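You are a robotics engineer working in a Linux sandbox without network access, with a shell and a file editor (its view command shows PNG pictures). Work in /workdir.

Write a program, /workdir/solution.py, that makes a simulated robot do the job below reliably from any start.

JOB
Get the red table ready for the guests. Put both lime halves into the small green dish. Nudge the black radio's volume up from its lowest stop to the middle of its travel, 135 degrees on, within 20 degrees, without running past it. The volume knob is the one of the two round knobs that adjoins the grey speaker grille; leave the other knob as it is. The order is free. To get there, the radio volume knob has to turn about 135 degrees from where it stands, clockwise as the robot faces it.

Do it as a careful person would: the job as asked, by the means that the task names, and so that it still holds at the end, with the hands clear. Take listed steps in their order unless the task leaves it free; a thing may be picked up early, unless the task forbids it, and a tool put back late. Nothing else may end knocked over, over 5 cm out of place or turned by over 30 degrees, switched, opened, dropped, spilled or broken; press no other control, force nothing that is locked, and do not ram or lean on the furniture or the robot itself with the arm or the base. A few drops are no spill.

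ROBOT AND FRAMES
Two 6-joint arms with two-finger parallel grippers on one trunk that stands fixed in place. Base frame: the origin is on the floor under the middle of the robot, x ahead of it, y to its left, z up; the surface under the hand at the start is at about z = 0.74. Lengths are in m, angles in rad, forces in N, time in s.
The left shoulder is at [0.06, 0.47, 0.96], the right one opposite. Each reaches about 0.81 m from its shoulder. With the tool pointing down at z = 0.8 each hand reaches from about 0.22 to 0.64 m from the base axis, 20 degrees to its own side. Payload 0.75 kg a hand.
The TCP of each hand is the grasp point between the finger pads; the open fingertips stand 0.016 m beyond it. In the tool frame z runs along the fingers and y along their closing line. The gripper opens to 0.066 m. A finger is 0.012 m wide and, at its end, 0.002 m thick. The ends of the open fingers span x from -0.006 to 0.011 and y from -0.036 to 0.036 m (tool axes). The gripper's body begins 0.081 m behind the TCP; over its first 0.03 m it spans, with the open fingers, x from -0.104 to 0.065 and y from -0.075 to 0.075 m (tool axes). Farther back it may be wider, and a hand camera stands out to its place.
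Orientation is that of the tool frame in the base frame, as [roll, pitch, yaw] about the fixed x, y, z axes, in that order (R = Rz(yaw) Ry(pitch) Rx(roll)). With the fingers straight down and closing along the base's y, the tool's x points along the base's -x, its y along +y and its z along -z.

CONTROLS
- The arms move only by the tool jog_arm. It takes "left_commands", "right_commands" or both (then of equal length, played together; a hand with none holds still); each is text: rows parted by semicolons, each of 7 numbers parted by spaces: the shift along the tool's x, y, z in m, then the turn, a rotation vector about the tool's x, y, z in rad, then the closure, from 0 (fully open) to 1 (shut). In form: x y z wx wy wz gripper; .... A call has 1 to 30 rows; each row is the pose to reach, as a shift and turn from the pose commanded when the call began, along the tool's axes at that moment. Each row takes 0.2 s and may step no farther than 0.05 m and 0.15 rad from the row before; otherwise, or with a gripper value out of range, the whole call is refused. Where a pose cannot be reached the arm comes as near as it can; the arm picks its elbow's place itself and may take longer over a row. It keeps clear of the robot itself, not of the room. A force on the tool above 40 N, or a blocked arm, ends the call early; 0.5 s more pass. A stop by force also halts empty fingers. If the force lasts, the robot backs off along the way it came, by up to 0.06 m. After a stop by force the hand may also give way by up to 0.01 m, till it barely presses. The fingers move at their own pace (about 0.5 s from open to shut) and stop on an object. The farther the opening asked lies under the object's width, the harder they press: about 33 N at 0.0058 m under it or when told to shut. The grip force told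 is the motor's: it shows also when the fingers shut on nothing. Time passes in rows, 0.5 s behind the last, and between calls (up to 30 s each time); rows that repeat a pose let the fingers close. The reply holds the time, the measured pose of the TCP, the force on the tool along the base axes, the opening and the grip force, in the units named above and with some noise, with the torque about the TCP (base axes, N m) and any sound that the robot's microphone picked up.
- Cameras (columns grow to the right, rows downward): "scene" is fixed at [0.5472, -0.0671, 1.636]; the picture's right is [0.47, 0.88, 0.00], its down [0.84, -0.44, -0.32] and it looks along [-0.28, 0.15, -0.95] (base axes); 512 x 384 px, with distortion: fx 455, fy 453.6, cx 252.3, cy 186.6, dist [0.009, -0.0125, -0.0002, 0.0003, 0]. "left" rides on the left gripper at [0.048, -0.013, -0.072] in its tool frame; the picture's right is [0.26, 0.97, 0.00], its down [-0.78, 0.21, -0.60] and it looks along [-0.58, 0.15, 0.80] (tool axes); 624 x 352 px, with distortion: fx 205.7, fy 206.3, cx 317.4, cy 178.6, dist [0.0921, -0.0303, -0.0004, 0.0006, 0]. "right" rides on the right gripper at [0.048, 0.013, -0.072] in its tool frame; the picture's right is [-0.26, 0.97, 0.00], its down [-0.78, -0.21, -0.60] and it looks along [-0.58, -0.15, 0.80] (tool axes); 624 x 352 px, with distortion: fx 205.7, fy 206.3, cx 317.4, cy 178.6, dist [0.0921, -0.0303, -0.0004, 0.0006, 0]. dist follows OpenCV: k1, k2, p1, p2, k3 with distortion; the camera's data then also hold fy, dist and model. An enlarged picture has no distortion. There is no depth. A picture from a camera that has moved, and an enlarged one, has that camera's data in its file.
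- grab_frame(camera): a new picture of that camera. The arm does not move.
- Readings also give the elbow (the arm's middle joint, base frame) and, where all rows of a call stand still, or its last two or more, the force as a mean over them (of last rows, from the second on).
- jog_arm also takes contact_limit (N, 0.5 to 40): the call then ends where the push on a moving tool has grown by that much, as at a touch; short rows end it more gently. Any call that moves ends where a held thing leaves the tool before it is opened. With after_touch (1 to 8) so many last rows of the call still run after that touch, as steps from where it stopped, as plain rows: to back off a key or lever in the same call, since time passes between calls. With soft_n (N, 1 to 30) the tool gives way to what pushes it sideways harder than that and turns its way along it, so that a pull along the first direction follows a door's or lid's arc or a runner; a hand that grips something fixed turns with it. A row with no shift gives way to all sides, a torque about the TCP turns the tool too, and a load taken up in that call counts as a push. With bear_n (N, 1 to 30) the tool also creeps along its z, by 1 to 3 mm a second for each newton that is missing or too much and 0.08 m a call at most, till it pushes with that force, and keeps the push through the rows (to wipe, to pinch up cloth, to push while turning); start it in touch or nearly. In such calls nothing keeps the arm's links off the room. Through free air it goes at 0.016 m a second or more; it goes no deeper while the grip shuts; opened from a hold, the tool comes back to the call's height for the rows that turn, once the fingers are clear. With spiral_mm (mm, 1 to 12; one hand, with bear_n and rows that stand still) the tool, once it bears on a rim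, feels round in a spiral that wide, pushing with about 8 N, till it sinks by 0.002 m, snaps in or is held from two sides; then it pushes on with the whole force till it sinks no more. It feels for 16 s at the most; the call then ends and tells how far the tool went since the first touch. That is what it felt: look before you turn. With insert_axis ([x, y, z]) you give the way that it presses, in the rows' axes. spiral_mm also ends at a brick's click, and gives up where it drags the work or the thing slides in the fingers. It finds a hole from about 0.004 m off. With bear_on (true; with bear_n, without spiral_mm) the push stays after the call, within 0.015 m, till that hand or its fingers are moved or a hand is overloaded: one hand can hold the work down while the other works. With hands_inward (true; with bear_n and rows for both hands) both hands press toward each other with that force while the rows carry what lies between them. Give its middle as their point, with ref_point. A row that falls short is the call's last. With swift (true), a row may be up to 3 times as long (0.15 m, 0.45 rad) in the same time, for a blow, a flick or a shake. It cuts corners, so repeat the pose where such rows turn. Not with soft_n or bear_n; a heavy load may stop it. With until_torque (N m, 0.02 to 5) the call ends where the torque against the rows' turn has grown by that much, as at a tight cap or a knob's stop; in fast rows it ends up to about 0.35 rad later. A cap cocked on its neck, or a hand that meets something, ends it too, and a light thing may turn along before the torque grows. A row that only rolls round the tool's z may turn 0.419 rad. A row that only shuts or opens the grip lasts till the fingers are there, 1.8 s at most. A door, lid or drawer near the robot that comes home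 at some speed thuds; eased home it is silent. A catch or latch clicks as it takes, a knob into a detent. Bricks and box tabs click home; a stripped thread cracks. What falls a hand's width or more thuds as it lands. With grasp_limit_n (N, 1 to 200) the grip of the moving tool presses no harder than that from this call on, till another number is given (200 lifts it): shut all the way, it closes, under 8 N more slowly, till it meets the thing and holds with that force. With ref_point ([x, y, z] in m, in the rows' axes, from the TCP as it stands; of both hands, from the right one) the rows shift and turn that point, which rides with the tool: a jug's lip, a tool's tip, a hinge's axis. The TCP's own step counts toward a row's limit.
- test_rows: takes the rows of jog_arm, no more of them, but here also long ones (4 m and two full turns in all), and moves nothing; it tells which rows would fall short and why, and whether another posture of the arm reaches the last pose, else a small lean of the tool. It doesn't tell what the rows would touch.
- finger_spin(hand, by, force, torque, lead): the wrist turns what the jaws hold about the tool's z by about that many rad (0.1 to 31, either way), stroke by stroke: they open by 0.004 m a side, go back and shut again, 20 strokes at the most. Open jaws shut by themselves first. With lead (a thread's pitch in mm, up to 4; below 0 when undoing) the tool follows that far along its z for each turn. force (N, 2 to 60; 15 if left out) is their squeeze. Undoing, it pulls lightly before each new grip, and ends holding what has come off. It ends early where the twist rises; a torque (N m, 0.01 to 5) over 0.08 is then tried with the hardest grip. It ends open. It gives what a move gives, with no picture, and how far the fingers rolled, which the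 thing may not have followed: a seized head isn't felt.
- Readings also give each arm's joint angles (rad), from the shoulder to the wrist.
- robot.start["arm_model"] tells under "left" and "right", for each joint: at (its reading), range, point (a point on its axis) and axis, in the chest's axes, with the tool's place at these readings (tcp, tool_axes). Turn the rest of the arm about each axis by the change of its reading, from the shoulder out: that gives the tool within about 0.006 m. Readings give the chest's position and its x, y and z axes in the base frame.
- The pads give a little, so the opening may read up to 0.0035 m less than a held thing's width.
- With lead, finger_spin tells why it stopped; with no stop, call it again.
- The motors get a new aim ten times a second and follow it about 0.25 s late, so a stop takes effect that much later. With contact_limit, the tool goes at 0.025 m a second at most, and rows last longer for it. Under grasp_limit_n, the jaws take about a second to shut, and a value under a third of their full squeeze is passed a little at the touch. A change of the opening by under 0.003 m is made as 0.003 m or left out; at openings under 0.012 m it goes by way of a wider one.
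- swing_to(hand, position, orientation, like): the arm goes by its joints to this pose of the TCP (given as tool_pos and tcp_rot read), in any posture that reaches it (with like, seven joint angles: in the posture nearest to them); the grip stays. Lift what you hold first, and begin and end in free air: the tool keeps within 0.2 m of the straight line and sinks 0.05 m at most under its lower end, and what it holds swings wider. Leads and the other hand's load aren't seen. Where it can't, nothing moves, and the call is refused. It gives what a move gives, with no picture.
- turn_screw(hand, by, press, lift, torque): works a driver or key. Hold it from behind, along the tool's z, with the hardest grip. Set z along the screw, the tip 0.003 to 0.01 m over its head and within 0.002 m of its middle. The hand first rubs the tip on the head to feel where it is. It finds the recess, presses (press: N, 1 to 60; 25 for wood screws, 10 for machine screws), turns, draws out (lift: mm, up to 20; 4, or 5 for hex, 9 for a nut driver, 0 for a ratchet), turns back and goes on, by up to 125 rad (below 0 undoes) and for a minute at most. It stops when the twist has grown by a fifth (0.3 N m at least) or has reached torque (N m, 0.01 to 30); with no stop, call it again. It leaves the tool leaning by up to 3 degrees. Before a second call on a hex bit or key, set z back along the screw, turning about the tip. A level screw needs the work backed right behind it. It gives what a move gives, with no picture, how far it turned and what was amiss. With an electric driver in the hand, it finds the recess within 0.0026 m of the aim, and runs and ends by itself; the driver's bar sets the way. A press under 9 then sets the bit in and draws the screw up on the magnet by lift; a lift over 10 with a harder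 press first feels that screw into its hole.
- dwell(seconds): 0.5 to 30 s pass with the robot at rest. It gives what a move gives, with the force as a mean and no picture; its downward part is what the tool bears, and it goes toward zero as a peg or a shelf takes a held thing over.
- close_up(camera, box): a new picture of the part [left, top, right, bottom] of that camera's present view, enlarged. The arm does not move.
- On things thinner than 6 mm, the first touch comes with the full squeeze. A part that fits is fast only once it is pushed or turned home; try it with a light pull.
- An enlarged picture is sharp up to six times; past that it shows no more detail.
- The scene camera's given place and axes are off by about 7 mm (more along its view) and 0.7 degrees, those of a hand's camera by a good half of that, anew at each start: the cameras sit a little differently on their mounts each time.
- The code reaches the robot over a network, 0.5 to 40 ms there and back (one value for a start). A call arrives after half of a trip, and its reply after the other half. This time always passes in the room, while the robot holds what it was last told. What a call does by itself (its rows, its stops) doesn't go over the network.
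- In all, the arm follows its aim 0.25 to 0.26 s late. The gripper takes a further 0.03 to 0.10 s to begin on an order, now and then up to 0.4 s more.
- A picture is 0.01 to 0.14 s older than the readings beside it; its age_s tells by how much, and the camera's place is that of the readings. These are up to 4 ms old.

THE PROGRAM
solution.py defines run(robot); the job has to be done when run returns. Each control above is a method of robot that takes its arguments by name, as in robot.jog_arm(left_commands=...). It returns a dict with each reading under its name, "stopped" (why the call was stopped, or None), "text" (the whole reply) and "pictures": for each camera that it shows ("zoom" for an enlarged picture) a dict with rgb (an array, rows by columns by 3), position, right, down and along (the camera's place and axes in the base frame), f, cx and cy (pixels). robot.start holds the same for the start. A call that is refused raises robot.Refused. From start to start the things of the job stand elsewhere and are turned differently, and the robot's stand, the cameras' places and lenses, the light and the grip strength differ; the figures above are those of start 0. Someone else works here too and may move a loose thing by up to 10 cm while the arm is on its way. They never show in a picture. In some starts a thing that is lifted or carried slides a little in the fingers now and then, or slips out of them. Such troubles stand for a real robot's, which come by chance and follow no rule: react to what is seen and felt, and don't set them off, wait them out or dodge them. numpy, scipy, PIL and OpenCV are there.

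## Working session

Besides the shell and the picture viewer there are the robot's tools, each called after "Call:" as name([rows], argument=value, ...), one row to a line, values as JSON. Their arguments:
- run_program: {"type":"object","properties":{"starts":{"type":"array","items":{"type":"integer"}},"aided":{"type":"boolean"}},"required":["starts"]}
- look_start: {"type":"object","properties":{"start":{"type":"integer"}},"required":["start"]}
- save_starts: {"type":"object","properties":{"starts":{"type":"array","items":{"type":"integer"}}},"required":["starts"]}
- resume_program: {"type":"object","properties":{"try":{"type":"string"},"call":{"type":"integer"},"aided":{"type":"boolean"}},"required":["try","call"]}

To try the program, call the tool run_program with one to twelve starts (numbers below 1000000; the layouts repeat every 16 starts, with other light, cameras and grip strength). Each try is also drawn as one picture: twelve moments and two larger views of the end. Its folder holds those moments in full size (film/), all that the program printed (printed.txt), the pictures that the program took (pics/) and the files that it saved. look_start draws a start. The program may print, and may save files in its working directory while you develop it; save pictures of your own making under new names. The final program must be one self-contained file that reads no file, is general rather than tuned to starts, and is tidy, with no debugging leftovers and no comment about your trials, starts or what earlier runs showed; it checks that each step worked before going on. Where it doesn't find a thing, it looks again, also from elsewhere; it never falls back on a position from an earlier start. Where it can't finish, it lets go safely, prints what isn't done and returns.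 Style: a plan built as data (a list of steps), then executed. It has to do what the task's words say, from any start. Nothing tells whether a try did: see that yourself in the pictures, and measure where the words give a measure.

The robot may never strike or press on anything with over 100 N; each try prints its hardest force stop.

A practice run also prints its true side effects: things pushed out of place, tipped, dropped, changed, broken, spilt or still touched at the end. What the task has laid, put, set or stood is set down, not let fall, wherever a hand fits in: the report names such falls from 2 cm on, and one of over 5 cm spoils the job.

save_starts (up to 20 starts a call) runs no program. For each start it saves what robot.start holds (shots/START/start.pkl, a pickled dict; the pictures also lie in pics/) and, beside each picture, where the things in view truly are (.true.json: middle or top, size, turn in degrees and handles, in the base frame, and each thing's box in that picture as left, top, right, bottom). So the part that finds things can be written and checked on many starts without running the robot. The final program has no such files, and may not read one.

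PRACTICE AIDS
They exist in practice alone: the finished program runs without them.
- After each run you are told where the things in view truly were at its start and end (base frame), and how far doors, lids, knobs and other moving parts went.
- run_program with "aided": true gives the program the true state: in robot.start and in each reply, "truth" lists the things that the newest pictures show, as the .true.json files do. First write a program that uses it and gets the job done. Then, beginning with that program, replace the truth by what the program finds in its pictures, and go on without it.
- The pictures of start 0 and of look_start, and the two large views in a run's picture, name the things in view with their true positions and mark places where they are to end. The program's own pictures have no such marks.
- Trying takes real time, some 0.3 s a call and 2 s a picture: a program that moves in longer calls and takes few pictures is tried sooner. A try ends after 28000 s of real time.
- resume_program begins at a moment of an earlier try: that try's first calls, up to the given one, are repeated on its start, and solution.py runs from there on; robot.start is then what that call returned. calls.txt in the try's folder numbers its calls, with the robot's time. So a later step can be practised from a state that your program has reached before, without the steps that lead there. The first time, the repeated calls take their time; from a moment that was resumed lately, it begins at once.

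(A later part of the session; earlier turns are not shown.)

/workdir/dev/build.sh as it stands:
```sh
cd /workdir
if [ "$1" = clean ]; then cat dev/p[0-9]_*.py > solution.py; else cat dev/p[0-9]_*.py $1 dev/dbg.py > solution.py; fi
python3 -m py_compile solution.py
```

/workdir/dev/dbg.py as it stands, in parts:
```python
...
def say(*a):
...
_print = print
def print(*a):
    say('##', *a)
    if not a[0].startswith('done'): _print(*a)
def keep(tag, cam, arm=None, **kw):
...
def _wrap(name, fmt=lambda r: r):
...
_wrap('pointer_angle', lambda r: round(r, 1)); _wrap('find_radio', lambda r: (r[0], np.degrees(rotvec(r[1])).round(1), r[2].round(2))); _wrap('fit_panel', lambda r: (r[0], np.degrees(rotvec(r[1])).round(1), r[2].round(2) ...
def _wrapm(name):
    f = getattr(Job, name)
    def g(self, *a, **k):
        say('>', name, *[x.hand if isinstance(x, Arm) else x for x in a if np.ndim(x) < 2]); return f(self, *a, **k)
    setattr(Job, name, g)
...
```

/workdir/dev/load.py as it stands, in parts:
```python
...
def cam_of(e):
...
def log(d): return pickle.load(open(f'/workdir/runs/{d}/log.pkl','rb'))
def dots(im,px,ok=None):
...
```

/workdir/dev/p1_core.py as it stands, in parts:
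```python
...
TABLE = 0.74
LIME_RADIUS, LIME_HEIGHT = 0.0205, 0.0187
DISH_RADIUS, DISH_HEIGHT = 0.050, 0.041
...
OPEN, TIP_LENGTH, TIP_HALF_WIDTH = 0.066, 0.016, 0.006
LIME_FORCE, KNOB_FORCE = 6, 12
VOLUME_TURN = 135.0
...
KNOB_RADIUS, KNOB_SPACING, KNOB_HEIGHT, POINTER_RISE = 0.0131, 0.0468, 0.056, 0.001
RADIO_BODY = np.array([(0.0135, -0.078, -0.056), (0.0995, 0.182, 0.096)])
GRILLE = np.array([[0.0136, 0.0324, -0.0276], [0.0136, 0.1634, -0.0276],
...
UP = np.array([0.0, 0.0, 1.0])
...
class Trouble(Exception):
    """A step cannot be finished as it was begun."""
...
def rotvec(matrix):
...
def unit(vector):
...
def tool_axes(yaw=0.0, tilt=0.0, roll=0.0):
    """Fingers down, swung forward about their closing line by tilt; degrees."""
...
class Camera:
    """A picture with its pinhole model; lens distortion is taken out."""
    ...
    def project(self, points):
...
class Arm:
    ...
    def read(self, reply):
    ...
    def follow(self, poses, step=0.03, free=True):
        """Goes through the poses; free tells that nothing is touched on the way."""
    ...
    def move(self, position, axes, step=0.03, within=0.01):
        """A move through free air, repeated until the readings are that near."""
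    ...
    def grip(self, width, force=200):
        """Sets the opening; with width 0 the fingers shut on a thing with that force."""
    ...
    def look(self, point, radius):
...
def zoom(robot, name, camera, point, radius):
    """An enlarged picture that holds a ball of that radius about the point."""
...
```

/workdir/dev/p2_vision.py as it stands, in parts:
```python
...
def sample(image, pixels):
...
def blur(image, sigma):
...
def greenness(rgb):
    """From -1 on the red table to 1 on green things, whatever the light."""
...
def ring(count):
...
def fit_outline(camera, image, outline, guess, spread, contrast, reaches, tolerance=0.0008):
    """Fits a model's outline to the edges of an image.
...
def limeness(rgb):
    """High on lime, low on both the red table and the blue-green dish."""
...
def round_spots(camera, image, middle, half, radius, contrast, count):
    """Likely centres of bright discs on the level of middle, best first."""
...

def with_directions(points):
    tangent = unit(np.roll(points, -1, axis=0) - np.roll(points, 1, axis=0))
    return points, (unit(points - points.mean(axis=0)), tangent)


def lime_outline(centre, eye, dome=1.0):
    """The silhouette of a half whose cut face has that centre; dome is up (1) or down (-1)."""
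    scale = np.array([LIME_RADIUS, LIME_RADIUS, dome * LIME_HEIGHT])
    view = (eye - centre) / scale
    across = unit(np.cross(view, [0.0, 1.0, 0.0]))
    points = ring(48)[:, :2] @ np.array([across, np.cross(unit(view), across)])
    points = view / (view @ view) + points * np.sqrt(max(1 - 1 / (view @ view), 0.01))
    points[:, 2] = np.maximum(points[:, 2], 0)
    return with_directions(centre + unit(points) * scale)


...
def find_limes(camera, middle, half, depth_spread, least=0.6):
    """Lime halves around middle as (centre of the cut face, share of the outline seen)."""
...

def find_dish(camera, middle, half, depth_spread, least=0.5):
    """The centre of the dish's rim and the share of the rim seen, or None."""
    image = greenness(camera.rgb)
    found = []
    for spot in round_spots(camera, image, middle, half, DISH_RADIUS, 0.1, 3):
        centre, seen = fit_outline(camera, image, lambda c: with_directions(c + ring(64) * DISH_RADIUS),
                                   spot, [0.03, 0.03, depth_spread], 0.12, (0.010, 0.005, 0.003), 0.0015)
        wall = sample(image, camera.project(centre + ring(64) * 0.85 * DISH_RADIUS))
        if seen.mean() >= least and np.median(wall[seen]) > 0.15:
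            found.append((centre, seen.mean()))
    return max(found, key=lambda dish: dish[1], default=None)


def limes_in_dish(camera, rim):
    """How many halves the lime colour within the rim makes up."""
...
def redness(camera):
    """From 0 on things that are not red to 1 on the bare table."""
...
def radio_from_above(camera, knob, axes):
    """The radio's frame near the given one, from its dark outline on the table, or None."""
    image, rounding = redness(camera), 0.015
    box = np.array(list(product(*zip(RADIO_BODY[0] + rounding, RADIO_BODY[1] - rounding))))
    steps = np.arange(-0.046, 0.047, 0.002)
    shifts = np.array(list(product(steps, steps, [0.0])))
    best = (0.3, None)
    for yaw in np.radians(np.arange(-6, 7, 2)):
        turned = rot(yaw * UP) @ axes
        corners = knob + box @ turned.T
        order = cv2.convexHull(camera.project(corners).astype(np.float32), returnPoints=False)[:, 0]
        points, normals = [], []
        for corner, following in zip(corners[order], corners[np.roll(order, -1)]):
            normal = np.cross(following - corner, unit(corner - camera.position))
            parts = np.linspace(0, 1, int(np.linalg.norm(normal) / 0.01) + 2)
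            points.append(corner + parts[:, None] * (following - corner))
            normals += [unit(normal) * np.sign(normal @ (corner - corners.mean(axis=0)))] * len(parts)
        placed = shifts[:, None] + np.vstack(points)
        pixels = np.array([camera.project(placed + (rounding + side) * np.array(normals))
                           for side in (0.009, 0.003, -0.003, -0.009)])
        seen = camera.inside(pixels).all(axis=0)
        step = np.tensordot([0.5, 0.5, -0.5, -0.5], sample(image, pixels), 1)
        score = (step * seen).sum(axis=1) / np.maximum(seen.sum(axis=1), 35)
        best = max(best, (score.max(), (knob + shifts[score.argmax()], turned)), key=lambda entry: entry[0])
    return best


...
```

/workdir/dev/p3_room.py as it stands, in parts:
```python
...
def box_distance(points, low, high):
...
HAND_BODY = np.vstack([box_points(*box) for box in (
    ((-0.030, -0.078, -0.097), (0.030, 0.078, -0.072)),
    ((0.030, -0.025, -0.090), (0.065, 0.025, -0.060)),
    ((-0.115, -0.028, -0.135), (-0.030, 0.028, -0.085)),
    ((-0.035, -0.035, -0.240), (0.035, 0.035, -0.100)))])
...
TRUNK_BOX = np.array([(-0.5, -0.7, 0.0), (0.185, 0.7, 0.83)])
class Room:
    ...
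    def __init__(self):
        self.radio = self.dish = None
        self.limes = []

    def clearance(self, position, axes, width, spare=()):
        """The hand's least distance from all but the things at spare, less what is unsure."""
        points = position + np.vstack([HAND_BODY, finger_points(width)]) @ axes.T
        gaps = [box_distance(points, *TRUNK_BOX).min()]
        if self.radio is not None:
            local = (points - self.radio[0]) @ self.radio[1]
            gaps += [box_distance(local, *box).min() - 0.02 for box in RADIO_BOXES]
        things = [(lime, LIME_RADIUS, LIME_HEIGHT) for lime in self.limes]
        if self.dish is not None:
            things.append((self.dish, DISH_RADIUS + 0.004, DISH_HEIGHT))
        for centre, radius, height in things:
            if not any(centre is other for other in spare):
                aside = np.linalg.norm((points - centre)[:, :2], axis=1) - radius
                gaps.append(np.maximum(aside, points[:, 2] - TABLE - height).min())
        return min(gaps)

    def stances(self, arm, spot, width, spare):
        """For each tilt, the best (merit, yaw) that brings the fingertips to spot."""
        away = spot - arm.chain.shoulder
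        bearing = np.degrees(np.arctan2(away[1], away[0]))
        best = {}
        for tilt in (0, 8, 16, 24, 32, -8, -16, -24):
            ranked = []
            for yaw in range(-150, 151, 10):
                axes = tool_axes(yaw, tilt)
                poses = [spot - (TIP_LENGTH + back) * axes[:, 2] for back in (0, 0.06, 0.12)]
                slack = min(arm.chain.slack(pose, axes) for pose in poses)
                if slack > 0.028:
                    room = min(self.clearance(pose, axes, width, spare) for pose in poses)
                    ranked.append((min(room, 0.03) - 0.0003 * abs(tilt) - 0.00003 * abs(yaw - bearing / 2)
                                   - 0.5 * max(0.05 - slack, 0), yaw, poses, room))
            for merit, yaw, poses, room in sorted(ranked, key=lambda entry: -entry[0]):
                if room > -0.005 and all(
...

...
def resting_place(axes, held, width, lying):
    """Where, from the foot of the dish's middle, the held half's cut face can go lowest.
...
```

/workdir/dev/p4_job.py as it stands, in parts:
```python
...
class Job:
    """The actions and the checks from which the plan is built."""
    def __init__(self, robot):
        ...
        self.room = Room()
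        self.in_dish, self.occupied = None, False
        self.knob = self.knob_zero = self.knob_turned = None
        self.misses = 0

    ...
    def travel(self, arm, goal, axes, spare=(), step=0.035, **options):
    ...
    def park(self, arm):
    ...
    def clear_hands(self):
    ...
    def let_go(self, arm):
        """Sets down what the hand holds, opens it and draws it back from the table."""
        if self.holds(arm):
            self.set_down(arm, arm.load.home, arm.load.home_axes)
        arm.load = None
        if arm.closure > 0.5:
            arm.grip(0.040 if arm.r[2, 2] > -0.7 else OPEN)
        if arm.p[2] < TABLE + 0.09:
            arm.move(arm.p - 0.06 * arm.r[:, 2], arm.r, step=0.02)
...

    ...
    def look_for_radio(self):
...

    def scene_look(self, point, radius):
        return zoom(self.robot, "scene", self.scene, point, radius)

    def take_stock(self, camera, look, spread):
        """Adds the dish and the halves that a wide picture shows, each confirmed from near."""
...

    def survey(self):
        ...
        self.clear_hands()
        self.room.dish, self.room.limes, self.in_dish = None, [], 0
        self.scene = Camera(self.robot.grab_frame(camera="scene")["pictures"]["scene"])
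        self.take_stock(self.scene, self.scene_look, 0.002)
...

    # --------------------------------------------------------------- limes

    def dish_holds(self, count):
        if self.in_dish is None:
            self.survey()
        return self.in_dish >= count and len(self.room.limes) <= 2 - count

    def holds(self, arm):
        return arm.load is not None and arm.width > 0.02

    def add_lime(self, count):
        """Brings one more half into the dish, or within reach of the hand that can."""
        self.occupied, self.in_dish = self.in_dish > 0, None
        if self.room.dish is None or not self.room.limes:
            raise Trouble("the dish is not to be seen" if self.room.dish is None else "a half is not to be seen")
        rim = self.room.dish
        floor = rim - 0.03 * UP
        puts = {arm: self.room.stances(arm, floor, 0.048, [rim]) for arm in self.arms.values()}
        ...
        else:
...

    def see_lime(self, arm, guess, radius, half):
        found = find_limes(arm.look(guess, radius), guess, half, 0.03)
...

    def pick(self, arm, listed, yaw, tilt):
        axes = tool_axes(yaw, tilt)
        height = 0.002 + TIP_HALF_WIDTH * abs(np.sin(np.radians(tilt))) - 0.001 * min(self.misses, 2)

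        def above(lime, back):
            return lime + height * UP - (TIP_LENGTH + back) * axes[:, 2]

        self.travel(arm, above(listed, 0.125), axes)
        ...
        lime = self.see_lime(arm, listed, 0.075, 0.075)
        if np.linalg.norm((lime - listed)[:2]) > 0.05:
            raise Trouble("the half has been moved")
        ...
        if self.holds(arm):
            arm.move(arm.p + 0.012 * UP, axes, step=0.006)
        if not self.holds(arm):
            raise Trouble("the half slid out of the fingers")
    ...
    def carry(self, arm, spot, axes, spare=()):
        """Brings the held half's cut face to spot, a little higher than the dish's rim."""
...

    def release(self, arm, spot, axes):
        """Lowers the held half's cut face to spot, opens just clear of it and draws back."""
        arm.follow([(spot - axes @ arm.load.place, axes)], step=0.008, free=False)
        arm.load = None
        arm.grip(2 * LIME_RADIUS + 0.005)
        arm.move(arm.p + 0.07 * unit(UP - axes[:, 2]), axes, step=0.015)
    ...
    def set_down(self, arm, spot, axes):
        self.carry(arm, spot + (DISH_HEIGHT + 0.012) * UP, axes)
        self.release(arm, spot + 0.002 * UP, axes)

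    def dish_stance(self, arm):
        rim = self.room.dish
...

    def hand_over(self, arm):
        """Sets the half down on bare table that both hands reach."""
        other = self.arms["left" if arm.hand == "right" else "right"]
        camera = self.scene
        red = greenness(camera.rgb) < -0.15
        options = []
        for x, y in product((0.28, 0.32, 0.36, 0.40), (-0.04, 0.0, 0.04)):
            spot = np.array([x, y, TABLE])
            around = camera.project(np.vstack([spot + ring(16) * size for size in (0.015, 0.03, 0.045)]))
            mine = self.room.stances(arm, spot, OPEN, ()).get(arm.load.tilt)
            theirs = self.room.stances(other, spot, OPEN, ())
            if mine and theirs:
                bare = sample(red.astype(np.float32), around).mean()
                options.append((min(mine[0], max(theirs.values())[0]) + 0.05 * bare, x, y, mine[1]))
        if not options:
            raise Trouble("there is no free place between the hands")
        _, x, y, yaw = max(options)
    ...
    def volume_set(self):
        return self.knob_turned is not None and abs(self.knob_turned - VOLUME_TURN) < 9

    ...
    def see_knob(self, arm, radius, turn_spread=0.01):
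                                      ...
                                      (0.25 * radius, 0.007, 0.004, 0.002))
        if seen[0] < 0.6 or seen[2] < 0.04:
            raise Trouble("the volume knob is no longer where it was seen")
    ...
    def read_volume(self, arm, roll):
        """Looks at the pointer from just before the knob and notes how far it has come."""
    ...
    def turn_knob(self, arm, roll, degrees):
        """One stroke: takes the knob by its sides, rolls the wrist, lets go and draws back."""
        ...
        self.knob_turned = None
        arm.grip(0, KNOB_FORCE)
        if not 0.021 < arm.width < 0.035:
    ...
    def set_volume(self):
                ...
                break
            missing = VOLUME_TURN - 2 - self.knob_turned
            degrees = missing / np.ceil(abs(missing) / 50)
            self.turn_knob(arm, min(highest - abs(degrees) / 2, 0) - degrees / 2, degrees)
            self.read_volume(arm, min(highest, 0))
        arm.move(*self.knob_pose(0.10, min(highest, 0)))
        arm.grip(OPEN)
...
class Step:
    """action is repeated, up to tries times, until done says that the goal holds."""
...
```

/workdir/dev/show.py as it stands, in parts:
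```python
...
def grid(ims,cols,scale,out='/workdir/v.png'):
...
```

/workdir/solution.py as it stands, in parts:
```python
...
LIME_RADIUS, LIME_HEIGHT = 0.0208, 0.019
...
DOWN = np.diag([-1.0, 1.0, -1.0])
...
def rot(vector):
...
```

```bash
cd /workdir; python3 - <<'E'
def sub(p,pairs):
    s=open(p).read()
    for a,b in pairs:
        assert s.count(a)==1,(p,s.count(a),a)
        s=s.replace(a,b)
    open(p,'w').write(s)
def between(p,a,b,new):
    s=open(p).read(); i=s.index(a); j=s.index(b,i); open(p,'w').write(s[:i]+new+s[j:])
sub('dev/p1_core.py',[("RADIO_BODY = np.array([(0.0135, -0.078, -0.056), (0.0995, 0.182, 0.096)])","RADIO_DARK_BOX = np.array([(0.0135, -0.080, -0.035), (0.101, 0.178, 0.097)])"),
 ("LIME_FORCE, KNOB_FORCE = 6, 12","LIME_FORCE, KNOB_FORCE = 6, 14")])
sub('dev/p2_vision.py',[("RADIO_BODY[0] + rounding, RADIO_BODY[1] - rounding","RADIO_DARK_BOX[0] + rounding, RADIO_DARK_BOX[1] - rounding"),
 ("turned)), key=lambda entry: entry[0])\n    return best\n","turned)), key=lambda entry: entry[0])\n    return best[1]\n"),("best = (0.3, None)","best = (0.33, None)")])
sub('dev/p3_room.py',[
 ("        gaps = [box_distance(points, *TRUNK_BOX).min()]\n","        gaps = [box_distance(points, *TRUNK_BOX).min(), points[:len(HAND_BODY), 2].min() - TABLE]\n"),
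 (".min() - 0.02 for box",".min() - 0.012 for box"),
 ("for tilt in (0, 8, 16, 24, 32, -8, -16, -24):","for tilt in range(-24, 41, 8):"),
 ("        self.radio = self.dish = None\n","        self.radio = self.dish = self.bare = None\n"),
 ('''    def stances(self, arm, spot, width, spare):
        """For each tilt, the best (merit, yaw) that brings the fingertips to spot."""
''','''    def cluttered(self, points):
        """The share of these points of the table that is not bare in the scene picture."""
        camera, image = self.bare
        return np.mean(sample(image, camera.project(points)) < 0.35)

    def stances(self, arm, spot, width, spare):
        """For each tilt, the best (merit, yaw) that brings the fingertips to spot."""
'''),
 ('''                    ranked.append((min(room, 0.03) - 0.0003 * abs(tilt) - 0.00003 * abs(yaw - bearing / 2)
                                   - 0.5 * max(0.05 - slack, 0), yaw, poses, room))
''','''                    tips = spot + np.outer([-0.040, -0.035, -0.030, 0.030, 0.035, 0.040], axes[:, 1])
                    cost = (0.0003 * abs(tilt) + 0.00003 * abs(yaw - bearing / 2) + 0.5 * max(0.05 - slack, 0)
                            + (0.02 * self.cluttered(tips) if width == OPEN else 0))
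                    ranked.append((min(room, 0.03) - cost, yaw, poses, room))
''')])
J='dev/p4_job.py'
sub(J,[('''        self.in_dish, self.occupied = None, False
        self.knob = self.knob_zero = self.knob_turned = None
''','''        self.scene_error = None
        self.surveyed, self.in_dish = False, 0
        self.knob = self.knob_zero = self.knob_turned = None
        self.knob_force = KNOB_FORCE
'''),
('''        if self.holds(arm):
            self.set_down(arm, arm.load.home, arm.load.home_axes)
        arm.load = None
        if arm.closure > 0.5:
            arm.grip(0.040 if arm.r[2, 2] > -0.7 else OPEN)
''','''        if arm.load is not None:
            arm.grip(0, LIME_FORCE)
        if self.holds(arm):
            self.set_down(arm, arm.load.home, arm.load.home_axes)
        arm.load = None
        if arm.closure == 1 and arm.width > 0.01:
            arm.grip(arm.width + 0.01)
'''),
("arm.load is not None and arm.width > 0.02","arm.load is not None and arm.width > 0.027"),
('''        if seen[0] < 0.6 or seen[2] < 0.04:''','''        if seen[0] < 0.6 or seen[1] < 0.2 and seen[2] < 0.15:'''),
("abs(self.knob_turned - VOLUME_TURN) < 9","abs(self.knob_turned - VOLUME_TURN) < 10"),
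("arm.grip(0, KNOB_FORCE)","arm.grip(0, self.knob_force)"),
("        self.in_dish = None\n        self.look_for_radio()","        self.surveyed = False\n        self.look_for_radio()"),
('''            missing = VOLUME_TURN - 2 - self.knob_turned
            degrees = missing / np.ceil(abs(missing) / 50)
            self.turn_knob(arm, min(highest - abs(degrees) / 2, 0) - degrees / 2, degrees)
            self.read_volume(arm, min(highest, 0))
''','''            before = self.knob_turned
            missing = VOLUME_TURN - 2 - before
            degrees = missing / np.ceil(abs(missing) / 50)
            self.turn_knob(arm, min(highest - abs(degrees) / 2, 0) - degrees / 2, degrees)
            self.read_volume(arm, min(highest, 0))
            if (self.knob_turned - before) / degrees < 0.65:
                self.knob_force = min(1.4 * self.knob_force, 30)
''')])
between(J,"    def take_stock(","    # --------------------------------------------------------------- limes",'''    def look_from_above(self):
        """A new scene picture, lined up with the hands by the radio's place."""
        self.scene = Camera(self.robot.grab_frame(camera="scene")["pictures"]["scene"])
        if self.scene_error is None:
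            radio = self.room.radio and radio_from_above(self.scene, *self.room.radio)
            self.scene_error = radio[0] - self.room.radio[0] if radio else np.zeros(3)
        self.scene.position -= self.scene_error
        self.room.bare = (self.scene, redness(self.scene))

    def scene_look(self, point, radius):
        camera = zoom(self.robot, "scene", self.scene, point, radius)
        camera.position = self.scene.position
        return camera

    def take_stock(self, camera, look, spread):
        """Lists the dish and the loose halves that a wide picture shows, each confirmed
        from near; returns how many halves show in the dish."""
        middle, count = np.array([0.45, 0.0, TABLE]), 0
        rough = find_dish(camera, middle + DISH_HEIGHT * UP, 0.42, spread, 0.35)
        if rough is not None:
            near = look(rough[0], 0.07)
            dish = find_dish(near, rough[0], 0.07, spread)
            if dish is not None:
                count = limes_in_dish(near, dish[0])
                if self.room.dish is None:
                    self.room.dish = np.r_[dish[0][:2], TABLE + DISH_HEIGHT]
        for rough, _ in find_limes(camera, middle, 0.42, spread, 0.3):
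            known = [(lime, 0.035) for lime in self.room.limes] + [(self.room.dish, 0.045)]
            if all(thing is None or np.linalg.norm((rough - thing)[:2]) > size for thing, size in known):
                for lime, _ in find_limes(look(rough, 0.05), rough, 0.035, spread)[:1]:
                    self.room.limes.append(np.r_[lime[:2], TABLE])
        return count

    def survey(self):
        """Finds the dish and both halves afresh: from above, then if need be with the hands.

        One half in the dish can hide the other, so those let go of in it count
        as long as it shows lime and they are seen nowhere else.
        """
        self.clear_hands()
        self.room.dish, self.room.limes = None, []
        self.look_from_above()
        count = self.take_stock(self.scene, self.scene_look, 0.002)
        for hand, place in (("left", (0.33, 0.14, 0.98)), ("right", (0.32, -0.12, 0.98)),
                            ("left", (0.43, 0.18, 0.98)), ("left", (0.25, 0.12, 0.98))):
            if self.room.dish is not None and (count and max(count, self.in_dish)) + len(self.room.limes) >= 2:
                break
            arm = self.arms[hand]
            self.travel(arm, np.array(place), tool_axes(0, -12))
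            count = max(count, self.take_stock(arm.look(arm.p - 0.2 * UP, 1.0), arm.look, 0.015))
            self.park(arm)
        self.in_dish = min(count and max(count, self.in_dish), max(2 - len(self.room.limes), 0))
        self.surveyed = True

''')
sub(J,[('''    def scene_look(self, point, radius):
        return zoom(self.robot, "scene", self.scene, point, radius)

''',''),
('''        if self.in_dish is None:
            self.survey()
        return self.in_dish >= count and len(self.room.limes) <= 2 - count
''','''        if not self.surveyed:
            self.survey()
        return self.in_dish >= count
'''),
("        self.occupied, self.in_dish = self.in_dish > 0, None\n","        self.surveyed = False\n")])
between(J,"        rim = self.room.dish\n        floor = rim","    def see_lime(",'''        puts = {arm: self.dish_stances(arm) for arm in self.arms.values()}
        options = []
        for lime, arm in product(self.room.limes, self.arms.values()):
            for tilt, (merit, yaw) in self.room.stances(arm, lime, OPEN, [lime]).items():
                put = best_put(puts[arm], tilt)
                options.append((merit + (put[0] if put else -0.06), arm, lime, yaw, tilt))
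        if not options or not any(puts.values()):
            raise Trouble("a half or the dish is out of reach")
        _, arm, lime, yaw, tilt = max(options, key=lambda option: option[0])
        self.pick(arm, lime, yaw, tilt)
        if best_put(puts[arm], tilt):
            self.put_in_dish(arm)
        else:
            self.hand_over(arm)

''')
sub(J,[('''        height = 0.002 + TIP_HALF_WIDTH * abs(np.sin(np.radians(tilt))) - 0.001 * min(self.misses, 2)

        def above(lime, back):
            return lime + height * UP - (TIP_LENGTH + back) * axes[:, 2]
''','''        lead = 0.005 * tilt / 40
        height = 0.002 + (TIP_HALF_WIDTH - abs(lead)) * abs(axes[2, 0]) - 0.001 * min(self.misses, 2)

        def above(lime, back):
            return lime + height * UP - axes @ [lead, 0, TIP_LENGTH + back]
'''),
("if np.linalg.norm((lime - listed)[:2]) > 0.05:","if np.linalg.norm((lime - listed)[:2]) > 0.04:"),
("            arm.move(arm.p + 0.012 * UP, axes, step=0.006)\n","            arm.follow([(arm.p + 0.014 * UP, axes)], step=0.007)\n"),
('''    def release(self, arm, spot, axes):
        """Lowers the held half's cut face to spot, opens just clear of it and draws back."""
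        arm.follow([(spot - axes @ arm.load.place, axes)], step=0.008, free=False)
        arm.load = None
''','''    def lower(self, arm, spot, axes):
        arm.follow([(spot - axes @ arm.load.place, axes)], step=0.008, free=False)

    def release(self, arm, axes):
        """Opens just clear of the half and draws back."""
        arm.load = None
'''),
("        self.release(arm, spot + 0.002 * UP, axes)\n","        self.lower(arm, spot + 0.002 * UP, axes)\n        self.release(arm, axes)\n")])
between(J,"    def dish_stance(","    def hand_over(",'''    def dish_stances(self, arm):
        return self.room.stances(arm, self.room.dish - 0.03 * UP, 0.048, [self.room.dish])

    def come_to_dish(self, arm):
        """Carries the half to where the hand camera sees the dish from near."""
        shift = arm.load.shift
        for _ in range(3):
            put = best_put(self.dish_stances(arm), arm.load.tilt)
            if put is None:
                raise Trouble("the dish is out of this hand's reach")
            guess, axes = self.room.dish + shift, tool_axes(*put[1:])
            short = 0.08 * axes[:, 2] * [1, 1, 0] * (put[2] > 0)
            self.carry(arm, guess - short + 0.013 * UP, axes, [self.room.dish])
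            camera = arm.look(guess, 0.075)
            dish = find_dish(camera, guess, 0.08, 0.03, 0.4)
            if dish is not None and np.linalg.norm((dish[0] - guess)[:2]) < 0.03:
                return camera, dish[0], axes
            dish = dish or find_dish(arm.look(guess, 0.2), guess, 0.17, 0.01, 0.35)
            if dish is None:
                raise Trouble("the dish is no longer where it was seen")
            self.room.dish = np.r_[(dish[0] - shift)[:2], self.room.dish[2]]
        raise Trouble("the dish does not stay in its place")

    def see_dish_below(self, arm, rim):
        dish = find_dish(arm.look(rim, 0.065), rim, 0.06, 0.02, 0.25)
        if dish is None or np.linalg.norm(dish[0] - rim) > 0.012:
            raise Trouble("the dish is no longer under the hand")
        if not self.holds(arm):
            raise Trouble("the half slipped out of the fingers")
        return dish[0]

    def put_in_dish(self, arm):
        load = arm.load
        camera, rim, axes = self.come_to_dish(arm)
        foot = rim - DISH_HEIGHT * UP
        expected = arm.p + arm.r @ load.place
        for lime, _ in find_limes(camera, expected, 0.03, 0.004, 0.5)[:1]:
            if np.linalg.norm(lime - expected) < 0.012:
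                load.place = arm.r.T @ (lime - arm.p)
        lying = [lime - foot for lime, _ in find_limes(camera, foot + 0.004 * UP, 0.045, 0.002, 0.4)
                 if lime[2] < foot[2] + 0.02] + [np.zeros(3)]
        spot = resting_place(axes, (load.place, load.axes), 2 * LIME_RADIUS + 0.005, lying[:min(self.in_dish, 1)])
        arm.move(np.r_[(foot + spot)[:2], arm.p[2] + (axes @ load.place)[2] - 0.003] - axes @ load.place,
                 axes, step=0.012, within=0.002)
        rim = self.see_dish_below(arm, rim)
        self.lower(arm, rim - (DISH_HEIGHT - 0.002) * UP + spot, axes)
        self.see_dish_below(arm, rim)
        self.in_dish += 1
        self.release(arm, axes)

''')
between(J,"        camera = self.scene\n        red = ","        if not options:\n            raise Trouble(\"there is no free",'''        options = []
        for x, y in product((0.28, 0.32, 0.36, 0.40), (-0.04, 0.0, 0.04)):
            spot = np.array([x, y, TABLE])
            mine = self.room.stances(arm, spot, OPEN, ()).get(arm.load.tilt)
            theirs = self.room.stances(other, spot, OPEN, ())
            if mine and theirs:
                clutter = self.room.cluttered(np.vstack([spot + ring(16) * size for size in (0.01, 0.025)]))
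                options.append((min(mine[0], max(theirs.values())[0]) - 0.05 * clutter, x, y, mine[1]))
''')
open('dev/p3_room.py','a').write('''

def best_put(stances, held_tilt):
    """The (merit, yaw, tilt) over the dish that keeps the half near level and the rim in view."""
    return max(((merit - 0.0005 * abs(tilt - held_tilt) - 0.0015 * max(tilt - 16, 0), yaw, tilt)
                for tilt, (merit, yaw) in stances.items() if abs(tilt - held_tilt) <= 32), default=None)
''')
s=open('dev/dbg.py').read()
s=s.replace("def _wrapm","_wrap('radio_from_above', lambda r: (r[0], np.degrees(rotvec(r[1])).round(1)))\n_wrap('best_put') if 0 else None\n_carry = Job.carry\ndef carry(self, arm, spot, axes, *a):\n    say(' carry yaw', np.degrees(np.arctan2(-axes[0, 1], axes[1, 1])).round(), 'tilt', np.degrees(np.arcsin(-axes[2, 0])).round()); return _carry(self, arm, spot, axes, *a)\nJob.carry = carry\ndef _wrapm")
s=s.replace("    if not a[0].startswith('done'): _print(*a)","    if not a[0].startswith('done'): _print(a[0].replace('the commanded pose is now the measured one', '').replace(' lime half in the dish', '').replace('arm stopped: stopped in row', '')[:90])")
open('dev/dbg.py','w').write(s)
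E
cat > dev/x_flip.py <<'E'

def flip(job):
    job.survey(); arm = job.arms['left']
    lime = max(job.room.limes, key=lambda l: l[1])
    st = job.room.stances(arm, lime, OPEN, [lime])
    job.pick(arm, lime, st[-24][1], -24)
    arm.move(arm.p + 0.09 * UP, arm.r)
    arm.move(np.array([0.33, 0.12, 0.86]), tool_axes(0, -24))
    arm.move(np.array([0.33, 0.12, 0.86]), tool_axes(0, 70))
    arm.move(np.array([0.33, 0.12, 0.825]), tool_axes(0, 70))
    arm.load = None; arm.grip(OPEN); job.robot.dwell(seconds=2)
    arm.move(np.array([0.30, 0.12, 0.93]), tool_axes(0, 0))
    arm.look(np.array([0.33, 0.12, 0.75]), 0.08)
    job.park(arm)
    job.scene_look(np.array([0.33, 0.12, 0.75]), 0.07)
    job.surveyed = False; job.flipped = True
_x = PLAN[:4] + [Step("flip", flip, lambda job: hasattr(job, 'flipped'), (), 3)] + PLAN[4:6]
PLAN = _x
E
sh dev/build.sh dev/x_flip.py
```

```text
(no output)
```

Call:
run_program(starts=[0])

```text
start 0: the program ran to its end; ended at 294 s after 258 calls; force stops 0; side effects: none; picture: runs/009_start0/film.png
truly, at the start (base frame, m): lime half middle [0.403, -0.054, 0.75], turned -124.0 degrees; lime dish middle [0.537, 0.128, 0.76], turned -73.0 degrees; lime half middle [0.346, 0.11, 0.75], turned 77.0 degrees; radio volume knob middle [0.511, -0.152, 0.796], turned to 0.0 degrees (shut 0.0, open 270.0); radio middle [0.562, -0.1, 0.836], turned -90.0 degrees; radio tuning knob middle [0.511, -0.199, 0.796], turned to 0.0 degrees (shut 0.0, open 270.0); domino 1-3 middle [0.42, -0.286, 0.744], turned 91.0 degrees; domino 3-3 middle [0.36, -0.286, 0.744], turned 87.0 degrees; domino 6-6 middle [0.48, -0.286, 0.744], turned 86.0 degrees; domino 0-4 middle [0.3, -0.286, 0.744], turned 92.0 degrees; domino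 1-2 middle [0.42, -0.32, 0.744], turned 93.0 degrees; domino 1-6 middle [0.36, -0.32, 0.744], turned 89.0 degrees; domino 0-1 middle [0.48, -0.32, 0.744], turned 88.0 degrees; domino 4-6 middle [0.3, -0.32, 0.744], turned 94.0 degrees; domino 0-6 middle [0.42, -0.354, 0.744], turned 86.0 degrees; domino 4-5 middle [0.36, -0.354, 0.744], turned 91.0 degrees
truly, at the end (base frame, m): lime half middle [0.535, 0.12, 0.754], turned -153.0 degrees; lime dish middle [0.537, 0.127, 0.76], turned -72.0 degrees; lime half middle [0.28, 0.084, 0.756], turned 92.0 degrees; radio volume knob middle [0.511, -0.152, 0.796], turned to 0.0 degrees (shut 0.0, open 270.0); domino 2-6 middle [0.3, -0.422, 0.744], turned 91.0 degrees; domino 2-4 middle [0.3, -0.388, 0.744], turned 89.0 degrees; domino 3-5 middle [0.3, -0.456, 0.744], turned 93.0 degrees; domino 0-0 middle [0.3, -0.354, 0.744], turned 87.0 degrees; domino 0-3 middle [0.3, -0.49, 0.744], turned 86.0 degrees; domino 2-5 middle [0.36, -0.422, 0.744], turned 86.0 degrees; domino 3-4 middle [0.36, -0.388, 0.744], turned 93.0 degrees; domino 2-3 middle [0.36, -0.456, 0.744], turned 88.0 degrees; domino 4-6 middle [0.3, -0.32, 0.744], turned 94.0 degrees; domino 4-5 middle [0.36, -0.354, 0.744], turned 91.0 degrees; domino 1-1 middle [0.36, -0.49, 0.744], turned 90.0 degrees; domino 1-6 middle [0.36, -0.32, 0.744], turned 89.0 degrees
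truly, parts that move: radio volume knob turns from 0 (shut) to 270 (open) degrees: 0 at the start, 0 to 0 on the way, 0 at the end; radio tuning knob turns from 0 (shut) to 270 (open) degrees: 0 at the start, 0 to 0 on the way, 0 at the end
second: a half is not to be seen
second: a half is not to be seen
second: a half is not to be seen
second: a half is not to be seen
second: a half is not to be seen
second: a half is not to be seen
second: a half is not to be seen
NOT DONE: second (a half is not to be seen)
```

```bash
cd /workdir; grep -v "^ mv" runs/009_start0/log.txt | sed -n 12,75p | cut -c1-170; python3 dev/show.py 4 0.62 12,13,14,15,16,17,18,19,20,21,22,23 runs/009_start0
```

```text
 find_radio #4 (([ 0.5186, -0.1435, 0.819 ]), ([-2.1, -2.8, 1.5]), ([1. , 1. , 0.82]))
## done: radio found
> survey
 radio_from_above #4 (([ 0.5104, -0.1509, 0.796 ]), ([-0. , -0. , 1.5]))
 find_dish #4 (([0.5403, 0.1393, 0.7753]), 0.92)
 find_dish #5 (([0.541 , 0.1419, 0.7717]), 1.0)
 limes_in_dish #5 0
 find_limes #5 [(([ 0.4076, -0.0416, 0.7384]), 1.0), (([0.3489, 0.1211, 0.7384]), 1.0)]
 find_limes #6 [(([ 0.4086, -0.0419, 0.7329]), 0.94)]
 find_limes #7 [(([0.35 , 0.1215, 0.7342]), 0.98)]
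> pick left [0.35  0.1215 0.74 ] 90 -24
 find_limes #8 [(([0.3475, 0.1096, 0.7435]), 1.0)]
 find_limes #9 [(([0.349 , 0.1119, 0.7404]), 1.0)]
 twist [ 3.3 -1.2 0.7] [ 1.4 -3.3 -0.2]
 find_limes #10 [(([0.3513, 0.1156, 0.7402]), 1.0)]
 find_limes #11 [(([0.3513, 0.1149, 0.7418]), 1.0)]
 grip l 36.4 (0, 6) 0.0388 5.6 
 grip l 48.5 (0.066,) 0.0658 0.1 
## done: flip
> survey
 find_dish #13 (([0.5401, 0.1388, 0.7755]), 0.91)
 find_dish #14 (([0.5409, 0.1419, 0.7717]), 1.0)
 limes_in_dish #14 0
 find_limes #14 [(([ 0.4075, -0.0415, 0.7384]), 1.0)]
 find_limes #15 [(([ 0.4087, -0.0419, 0.7333]), 0.92)]
 find_dish #16 (([0.5401, 0.1165, 0.7818]), 0.84)
 find_dish #17 (([0.5409, 0.1216, 0.7836]), 1.0)
 limes_in_dish #17 0
 find_limes #17 [(([ 0.4051, -0.0617, 0.76 ]), 0.54)]
 find_dish #18 None
 find_limes #18 [(([ 0.4121, -0.0659, 0.7329]), 1.0), (([0.2739, 0.0699, 0.7329]), 0.48)]
 find_limes #19 []
 find_dish #20 (([0.5384, 0.115 , 0.7901]), 0.61)
 find_dish #21 (([0.5377, 0.1178, 0.7933]), 0.59)
 limes_in_dish #21 0
 find_limes #21 [(([ 0.4082, -0.0648, 0.759 ]), 1.0), (([0.3946, 0.0661, 0.7951]), 0.46)]
 find_limes #22 []
 find_dish #23 (([0.5393, 0.1192, 0.7804]), 0.88)
 find_dish #24 (([0.5444, 0.1239, 0.7795]), 0.81)
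 limes_in_dish #24 0
 find_limes #24 [(([0.371 , 0.0558, 0.7793]), 0.65), (([0.2756, 0.0681, 0.7575]), 0.6)]
 find_limes #25 []
 find_limes #26 []
> pick left [ 0.4087 -0.0419 0.74 ] 110 -24
 find_limes #27 [(([ 0.4036, -0.0446, 0.7381]), 1.0)]
 find_limes #28 [(([ 0.4057, -0.0459, 0.739 ]), 1.0)]
 twist [-1.4 -1.8 0.7] [ 2.8 -1.4 -0.3]
 find_limes #29 [(([ 0.4073, -0.0482, 0.7405]), 1.0)]
 find_limes #30 [(([ 0.4066, -0.0481, 0.7411]), 1.0)]
 grip l 92.7 (0, 6) 0.0395 4.6 
> put_in_dish left
 carry yaw 80.0 tilt -24.0
 find_dish #31 (([0.5421, 0.1287, 0.7816]), 0.77)
 find_limes #31 [(([0.5407, 0.1338, 0.7956]), 0.85)]
 find_limes #31 []
 resting_place #31 [-0.002 -0.01  0.0099]
 find_dish #32 (([0.5404, 0.1299, 0.7809]), 0.67)
 find_dish #33 (([0.5408, 0.1305, 0.7814]), 0.67)
 grip l 103.0 (0.046,) 0.0455 0.0 
 grip l 105.5 (0.066,) 0.0661 0.0 
> survey
 find_dish #33 (([0.5409, 0.1377, 0.7752]), 0.88)
 find_dish #34 (([0.5414, 0.1405, 0.7718]), 1.0)
 limes_in_dish #34 1
```

View /workdir/v.png

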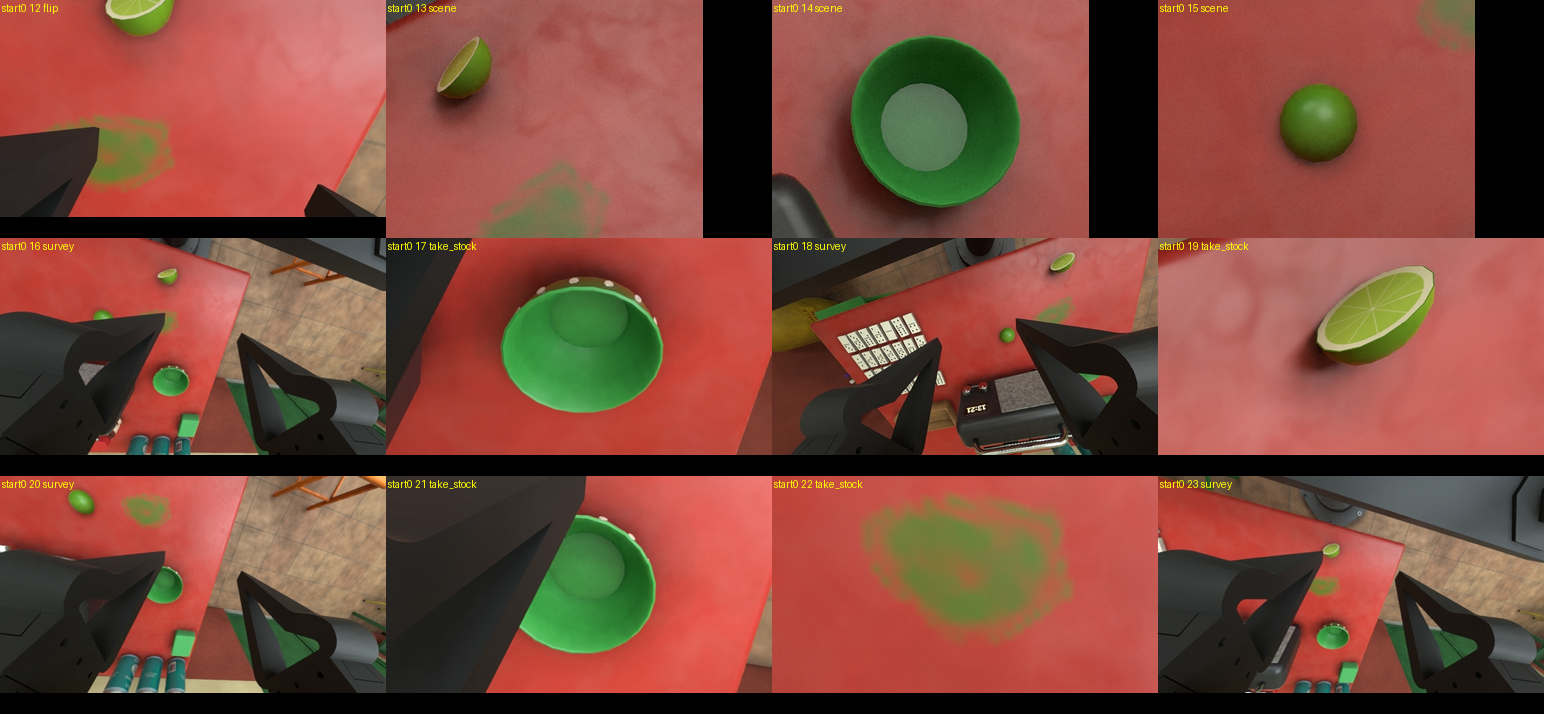

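```bash
cd /workdir; cat > dev/ed.py <<'E'
def sub(p,pairs):
    p='/workdir/dev/'+p
    s=open(p).read()
    for a,b in pairs:
        assert s.count(a)==1,(p,s.count(a),a)
        s=s.replace(a,b)
    open(p,'w').write(s)
def between(p,a,b,new):
    p='/workdir/dev/'+p
    s=open(p).read(); i=s.index(a); j=s.index(b,i); open(p,'w').write(s[:i]+new+s[j:])
E
python3 - <<'E'
exec(open('dev/ed.py').read())
between('p2_vision.py','def lime_outline(','def find_dish(','''@dataclass(eq=False)
class Half:
    """A lime half on the table: flat on its cut face, or tumbled and resting on its dome.

    foot is the point of the table under the cut face's centre; lean is None
    when it lies flat, else the turn about x and y away from face up.
    """

    foot: np.ndarray
    lean: np.ndarray = None

    def frame(self):
        """The cut face's centre, and the matrix that maps the unit half ball onto the half."""
        size = np.diag([LIME_RADIUS, LIME_RADIUS, LIME_HEIGHT])
        if self.lean is None:
            return self.foot, size
        shape = rot([*self.lean, 0]) @ DOWN @ size
        return self.foot + np.linalg.norm(shape[2]) * UP, shape

    def outline(self, eye):
        centre, shape = self.frame()
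        view = np.linalg.solve(shape, eye - centre)
        across = unit(np.cross(view, [0.0, 1.0, 0.0]))
        points = ring(48)[:, :2] @ np.array([across, np.cross(unit(view), across)])
        points = view / (view @ view) + points * np.sqrt(max(1 - 1 / (view @ view), 0.01))
        points[:, 2] = np.maximum(points[:, 2], 0)
        return with_directions(centre + unit(points) @ shape.T)

    def surface(self):
        """Points all over the half, from its foot."""
        centre, shape = self.frame()
        ball = [ring(24) * part + UP * rise * np.sqrt(1 - part ** 2)
                for part in (1.0, 0.7, 0.35) for rise in (0, 1)]
        return centre - self.foot + np.vstack(ball) @ shape.T


def disc_values(camera, image, centre, shape, parts=(0.45, 0.65, 0.85)):
    return sample(image, camera.project(centre + np.vstack([ring(24) * part for part in parts]) @ shape.T))


def fit_half(camera, image, half, depth_spread):
    """Refines a half; also gives the share of its outline that is seen."""
    flat = half.lean is None

    def build(values):
        return Half(values[:3], None if flat else values[3:])

    guess = half.foot if flat else np.r_[half.foot, half.lean]
    values, seen = fit_outline(camera, image, lambda trial: build(trial).outline(camera.position), guess,
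                               [0.02, 0.02, depth_spread, 0.5, 0.5][:len(guess)], 0.06, (0.006, 0.004, 0.002))
    return build(values), seen.mean()


def rind_score(camera, pale, half):
    """Positive where a cut face that should be in view shows its pale ring."""
    centre, shape = half.frame()
    if half.lean is None or shape[:, 2] @ (camera.position - centre) > 0:
        return 0.0
    rind, flesh = (np.median(disc_values(camera, pale, centre, shape, parts)) for parts in ([0.93], [0.5, 0.7]))
    return float(np.clip(rind - flesh - 0.1, -0.3, 0.3))


def find_limes(camera, middle, half, depth_spread, least=0.6, leans=(None,)):
    """Lime halves around middle as (half, merit), best first; leans are the poses to try."""
    image, green = limeness(camera.rgb), greenness(camera.rgb)
    pale = np.log(blur(camera.rgb.min(axis=-1), 0.8) + 15)
    level = 0.003 if leans[0] is None else LIME_HEIGHT
    found = []
    for spot in round_spots(camera, image, middle + level * UP, half, LIME_RADIUS, 0.1, 6):
        if np.percentile(disc_values(camera, image, spot, LIME_RADIUS * np.eye(3)), 70) < 0.15:
            continue
        fits = []
        for lean in leans:
            rise = 0.003 if lean is None else LIME_HEIGHT
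            foot = spot + (camera.position - spot) * (rise - level) / (camera.position - spot)[2] - rise * UP
            lime, share = fit_half(camera, image, Half(foot, lean), depth_spread)
            colour = np.percentile(disc_values(camera, green, *lime.frame()), 70)
            if lean is None and colour > 0 and share >= least:
                fits.append((lime, share + 0.1))
            elif lean is not None and colour > -0.08 and share >= least and np.linalg.norm(lime.lean) < 1.6:
                fits.append((lime, share + rind_score(camera, pale, lime)))
        found += sorted(fits, key=lambda fit: -fit[1])[:1]
    found.sort(key=lambda fit: -fit[1])
    return [fit for count, fit in enumerate(found)
            if all(np.linalg.norm(fit[0].foot - other.foot) > 0.02 for other, _ in found[:count])]


''')
sub('p2_vision.py',[('def with_directions(','ANY_LEAN = (None, np.array([0.05, 0.0]), *(0.9 * way[:2] for way in ring(8)))\n\n\ndef with_directions(')])
E
cat > dev/an13.py <<'E'
exec(open('dev/load.py').read())
import time
from PIL import Image
L=log('009_start0'); ims=[]
for i in (13,15,19,22,25,26,27,16,18,23):
    e=L[i]; c=cam_of(e); t=time.time()
    wide=e['tag']=='survey'
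    at=np.array([.45,0,.74]) if wide else np.array([0.28,0.09,0.74]) if i==13 else e['at']
    f=find_limes(c,at,0.42 if wide else 0.04,0.002 if e['tag']=='scene' else 0.015,0.3,ANY_LEAN)
    print(i,e['tag'],round(time.time()-t,1),[(h.foot.round(3),None if h.lean is None else np.degrees(h.lean).round(),round(float(m),2)) for h,m in f])
    im=c.rgb
    for h,m in f: im=dots(im,c.project(h.outline(c.position)[0]))
    ims.append((str(i),im))
f=sorted(glob.glob('runs/009_start0/pics/*_scene.png'))[2]; d=json.load(open(f[:-3]+'json')); d['rgb']=np.array(Image.open(f))[...,:3]; c=Camera(d)
t=time.time();f=find_limes(c,np.array([.45,0,.74]),0.42,0.002,0.3,ANY_LEAN)
print(round(time.time()-t,1),[(h.foot.round(3),None if h.lean is None else np.degrees(h.lean).round(),round(float(m),2)) for h,m in f])
grid(ims,4,0.62)
E
python3 dev/an13.py | sed 's/array//g'
```

```text
13 scene 0.8 [(([0.279, 0.089, 0.74 ]), ([ 36., -83.]), 0.9)]
15 scene 0.7 [(([ 0.409, -0.042,  0.733]), None, 1.02)]
19 take_stock 0.7 [(([0.276, 0.058, 0.731]), ([ 34., -58.]), 1.22)]
22 take_stock 3.5 [(([0.393, 0.053, 0.799]), None, 0.43), (([0.395, 0.067, 0.778]), ([53., 44.]), 0.4), (([0.395, 0.103, 0.809]), ([-21.,  67.]), 0.29)]
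25 take_stock 1.7 [(([0.371, 0.058, 0.782]), None, 0.47), (([0.399, 0.053, 0.745]), ([-4., 54.]), 0.35)]
26 take_stock 0.7 [(([0.274, 0.073, 0.748]), ([ 31., -57.]), 1.28)]
27 see_lime 0.7 [(([ 0.404, -0.045,  0.738]), None, 1.1)]
16 survey 2.7 [(([0.276, 0.068, 0.751]), ([ 30., -57.]), 1.01), (([ 0.405, -0.062,  0.76 ]), None, 0.64), (([0.389, 0.086, 0.711]), ([-13.,  21.]), 0.61), (([0.375, 0.074, 0.751]), ([ 25., -54.]), 0.49)]
18 survey 4.1 [(([0.275, 0.059, 0.73 ]), ([ 32., -61.]), 1.26), (([ 0.412, -0.066,  0.733]), None, 1.1), (([ 0.651, -0.225,  0.747]), ([ 0., 44.]), 0.71), (([0.383, 0.077, 0.721]), ([-46.,  -5.]), 0.55), (([ 0.389, -0.265,  0.746]), ([ 61., -26.]), 0.46)]
23 survey 2.7 [(([0.273, 0.069, 0.749]), ([ 29., -57.]), 1.11), (([0.371, 0.056, 0.779]), None, 0.75), (([0.378, 0.09 , 0.742]), ([-10.,  39.]), 0.55), (([0.391, 0.053, 0.744]), ([-1., 24.]), 0.48)]
2.1 [(([ 0.406, -0.054,  0.738]), None, 1.1), (([0.275, 0.077, 0.739]), ([ 29., -63.]), 0.99)]
```

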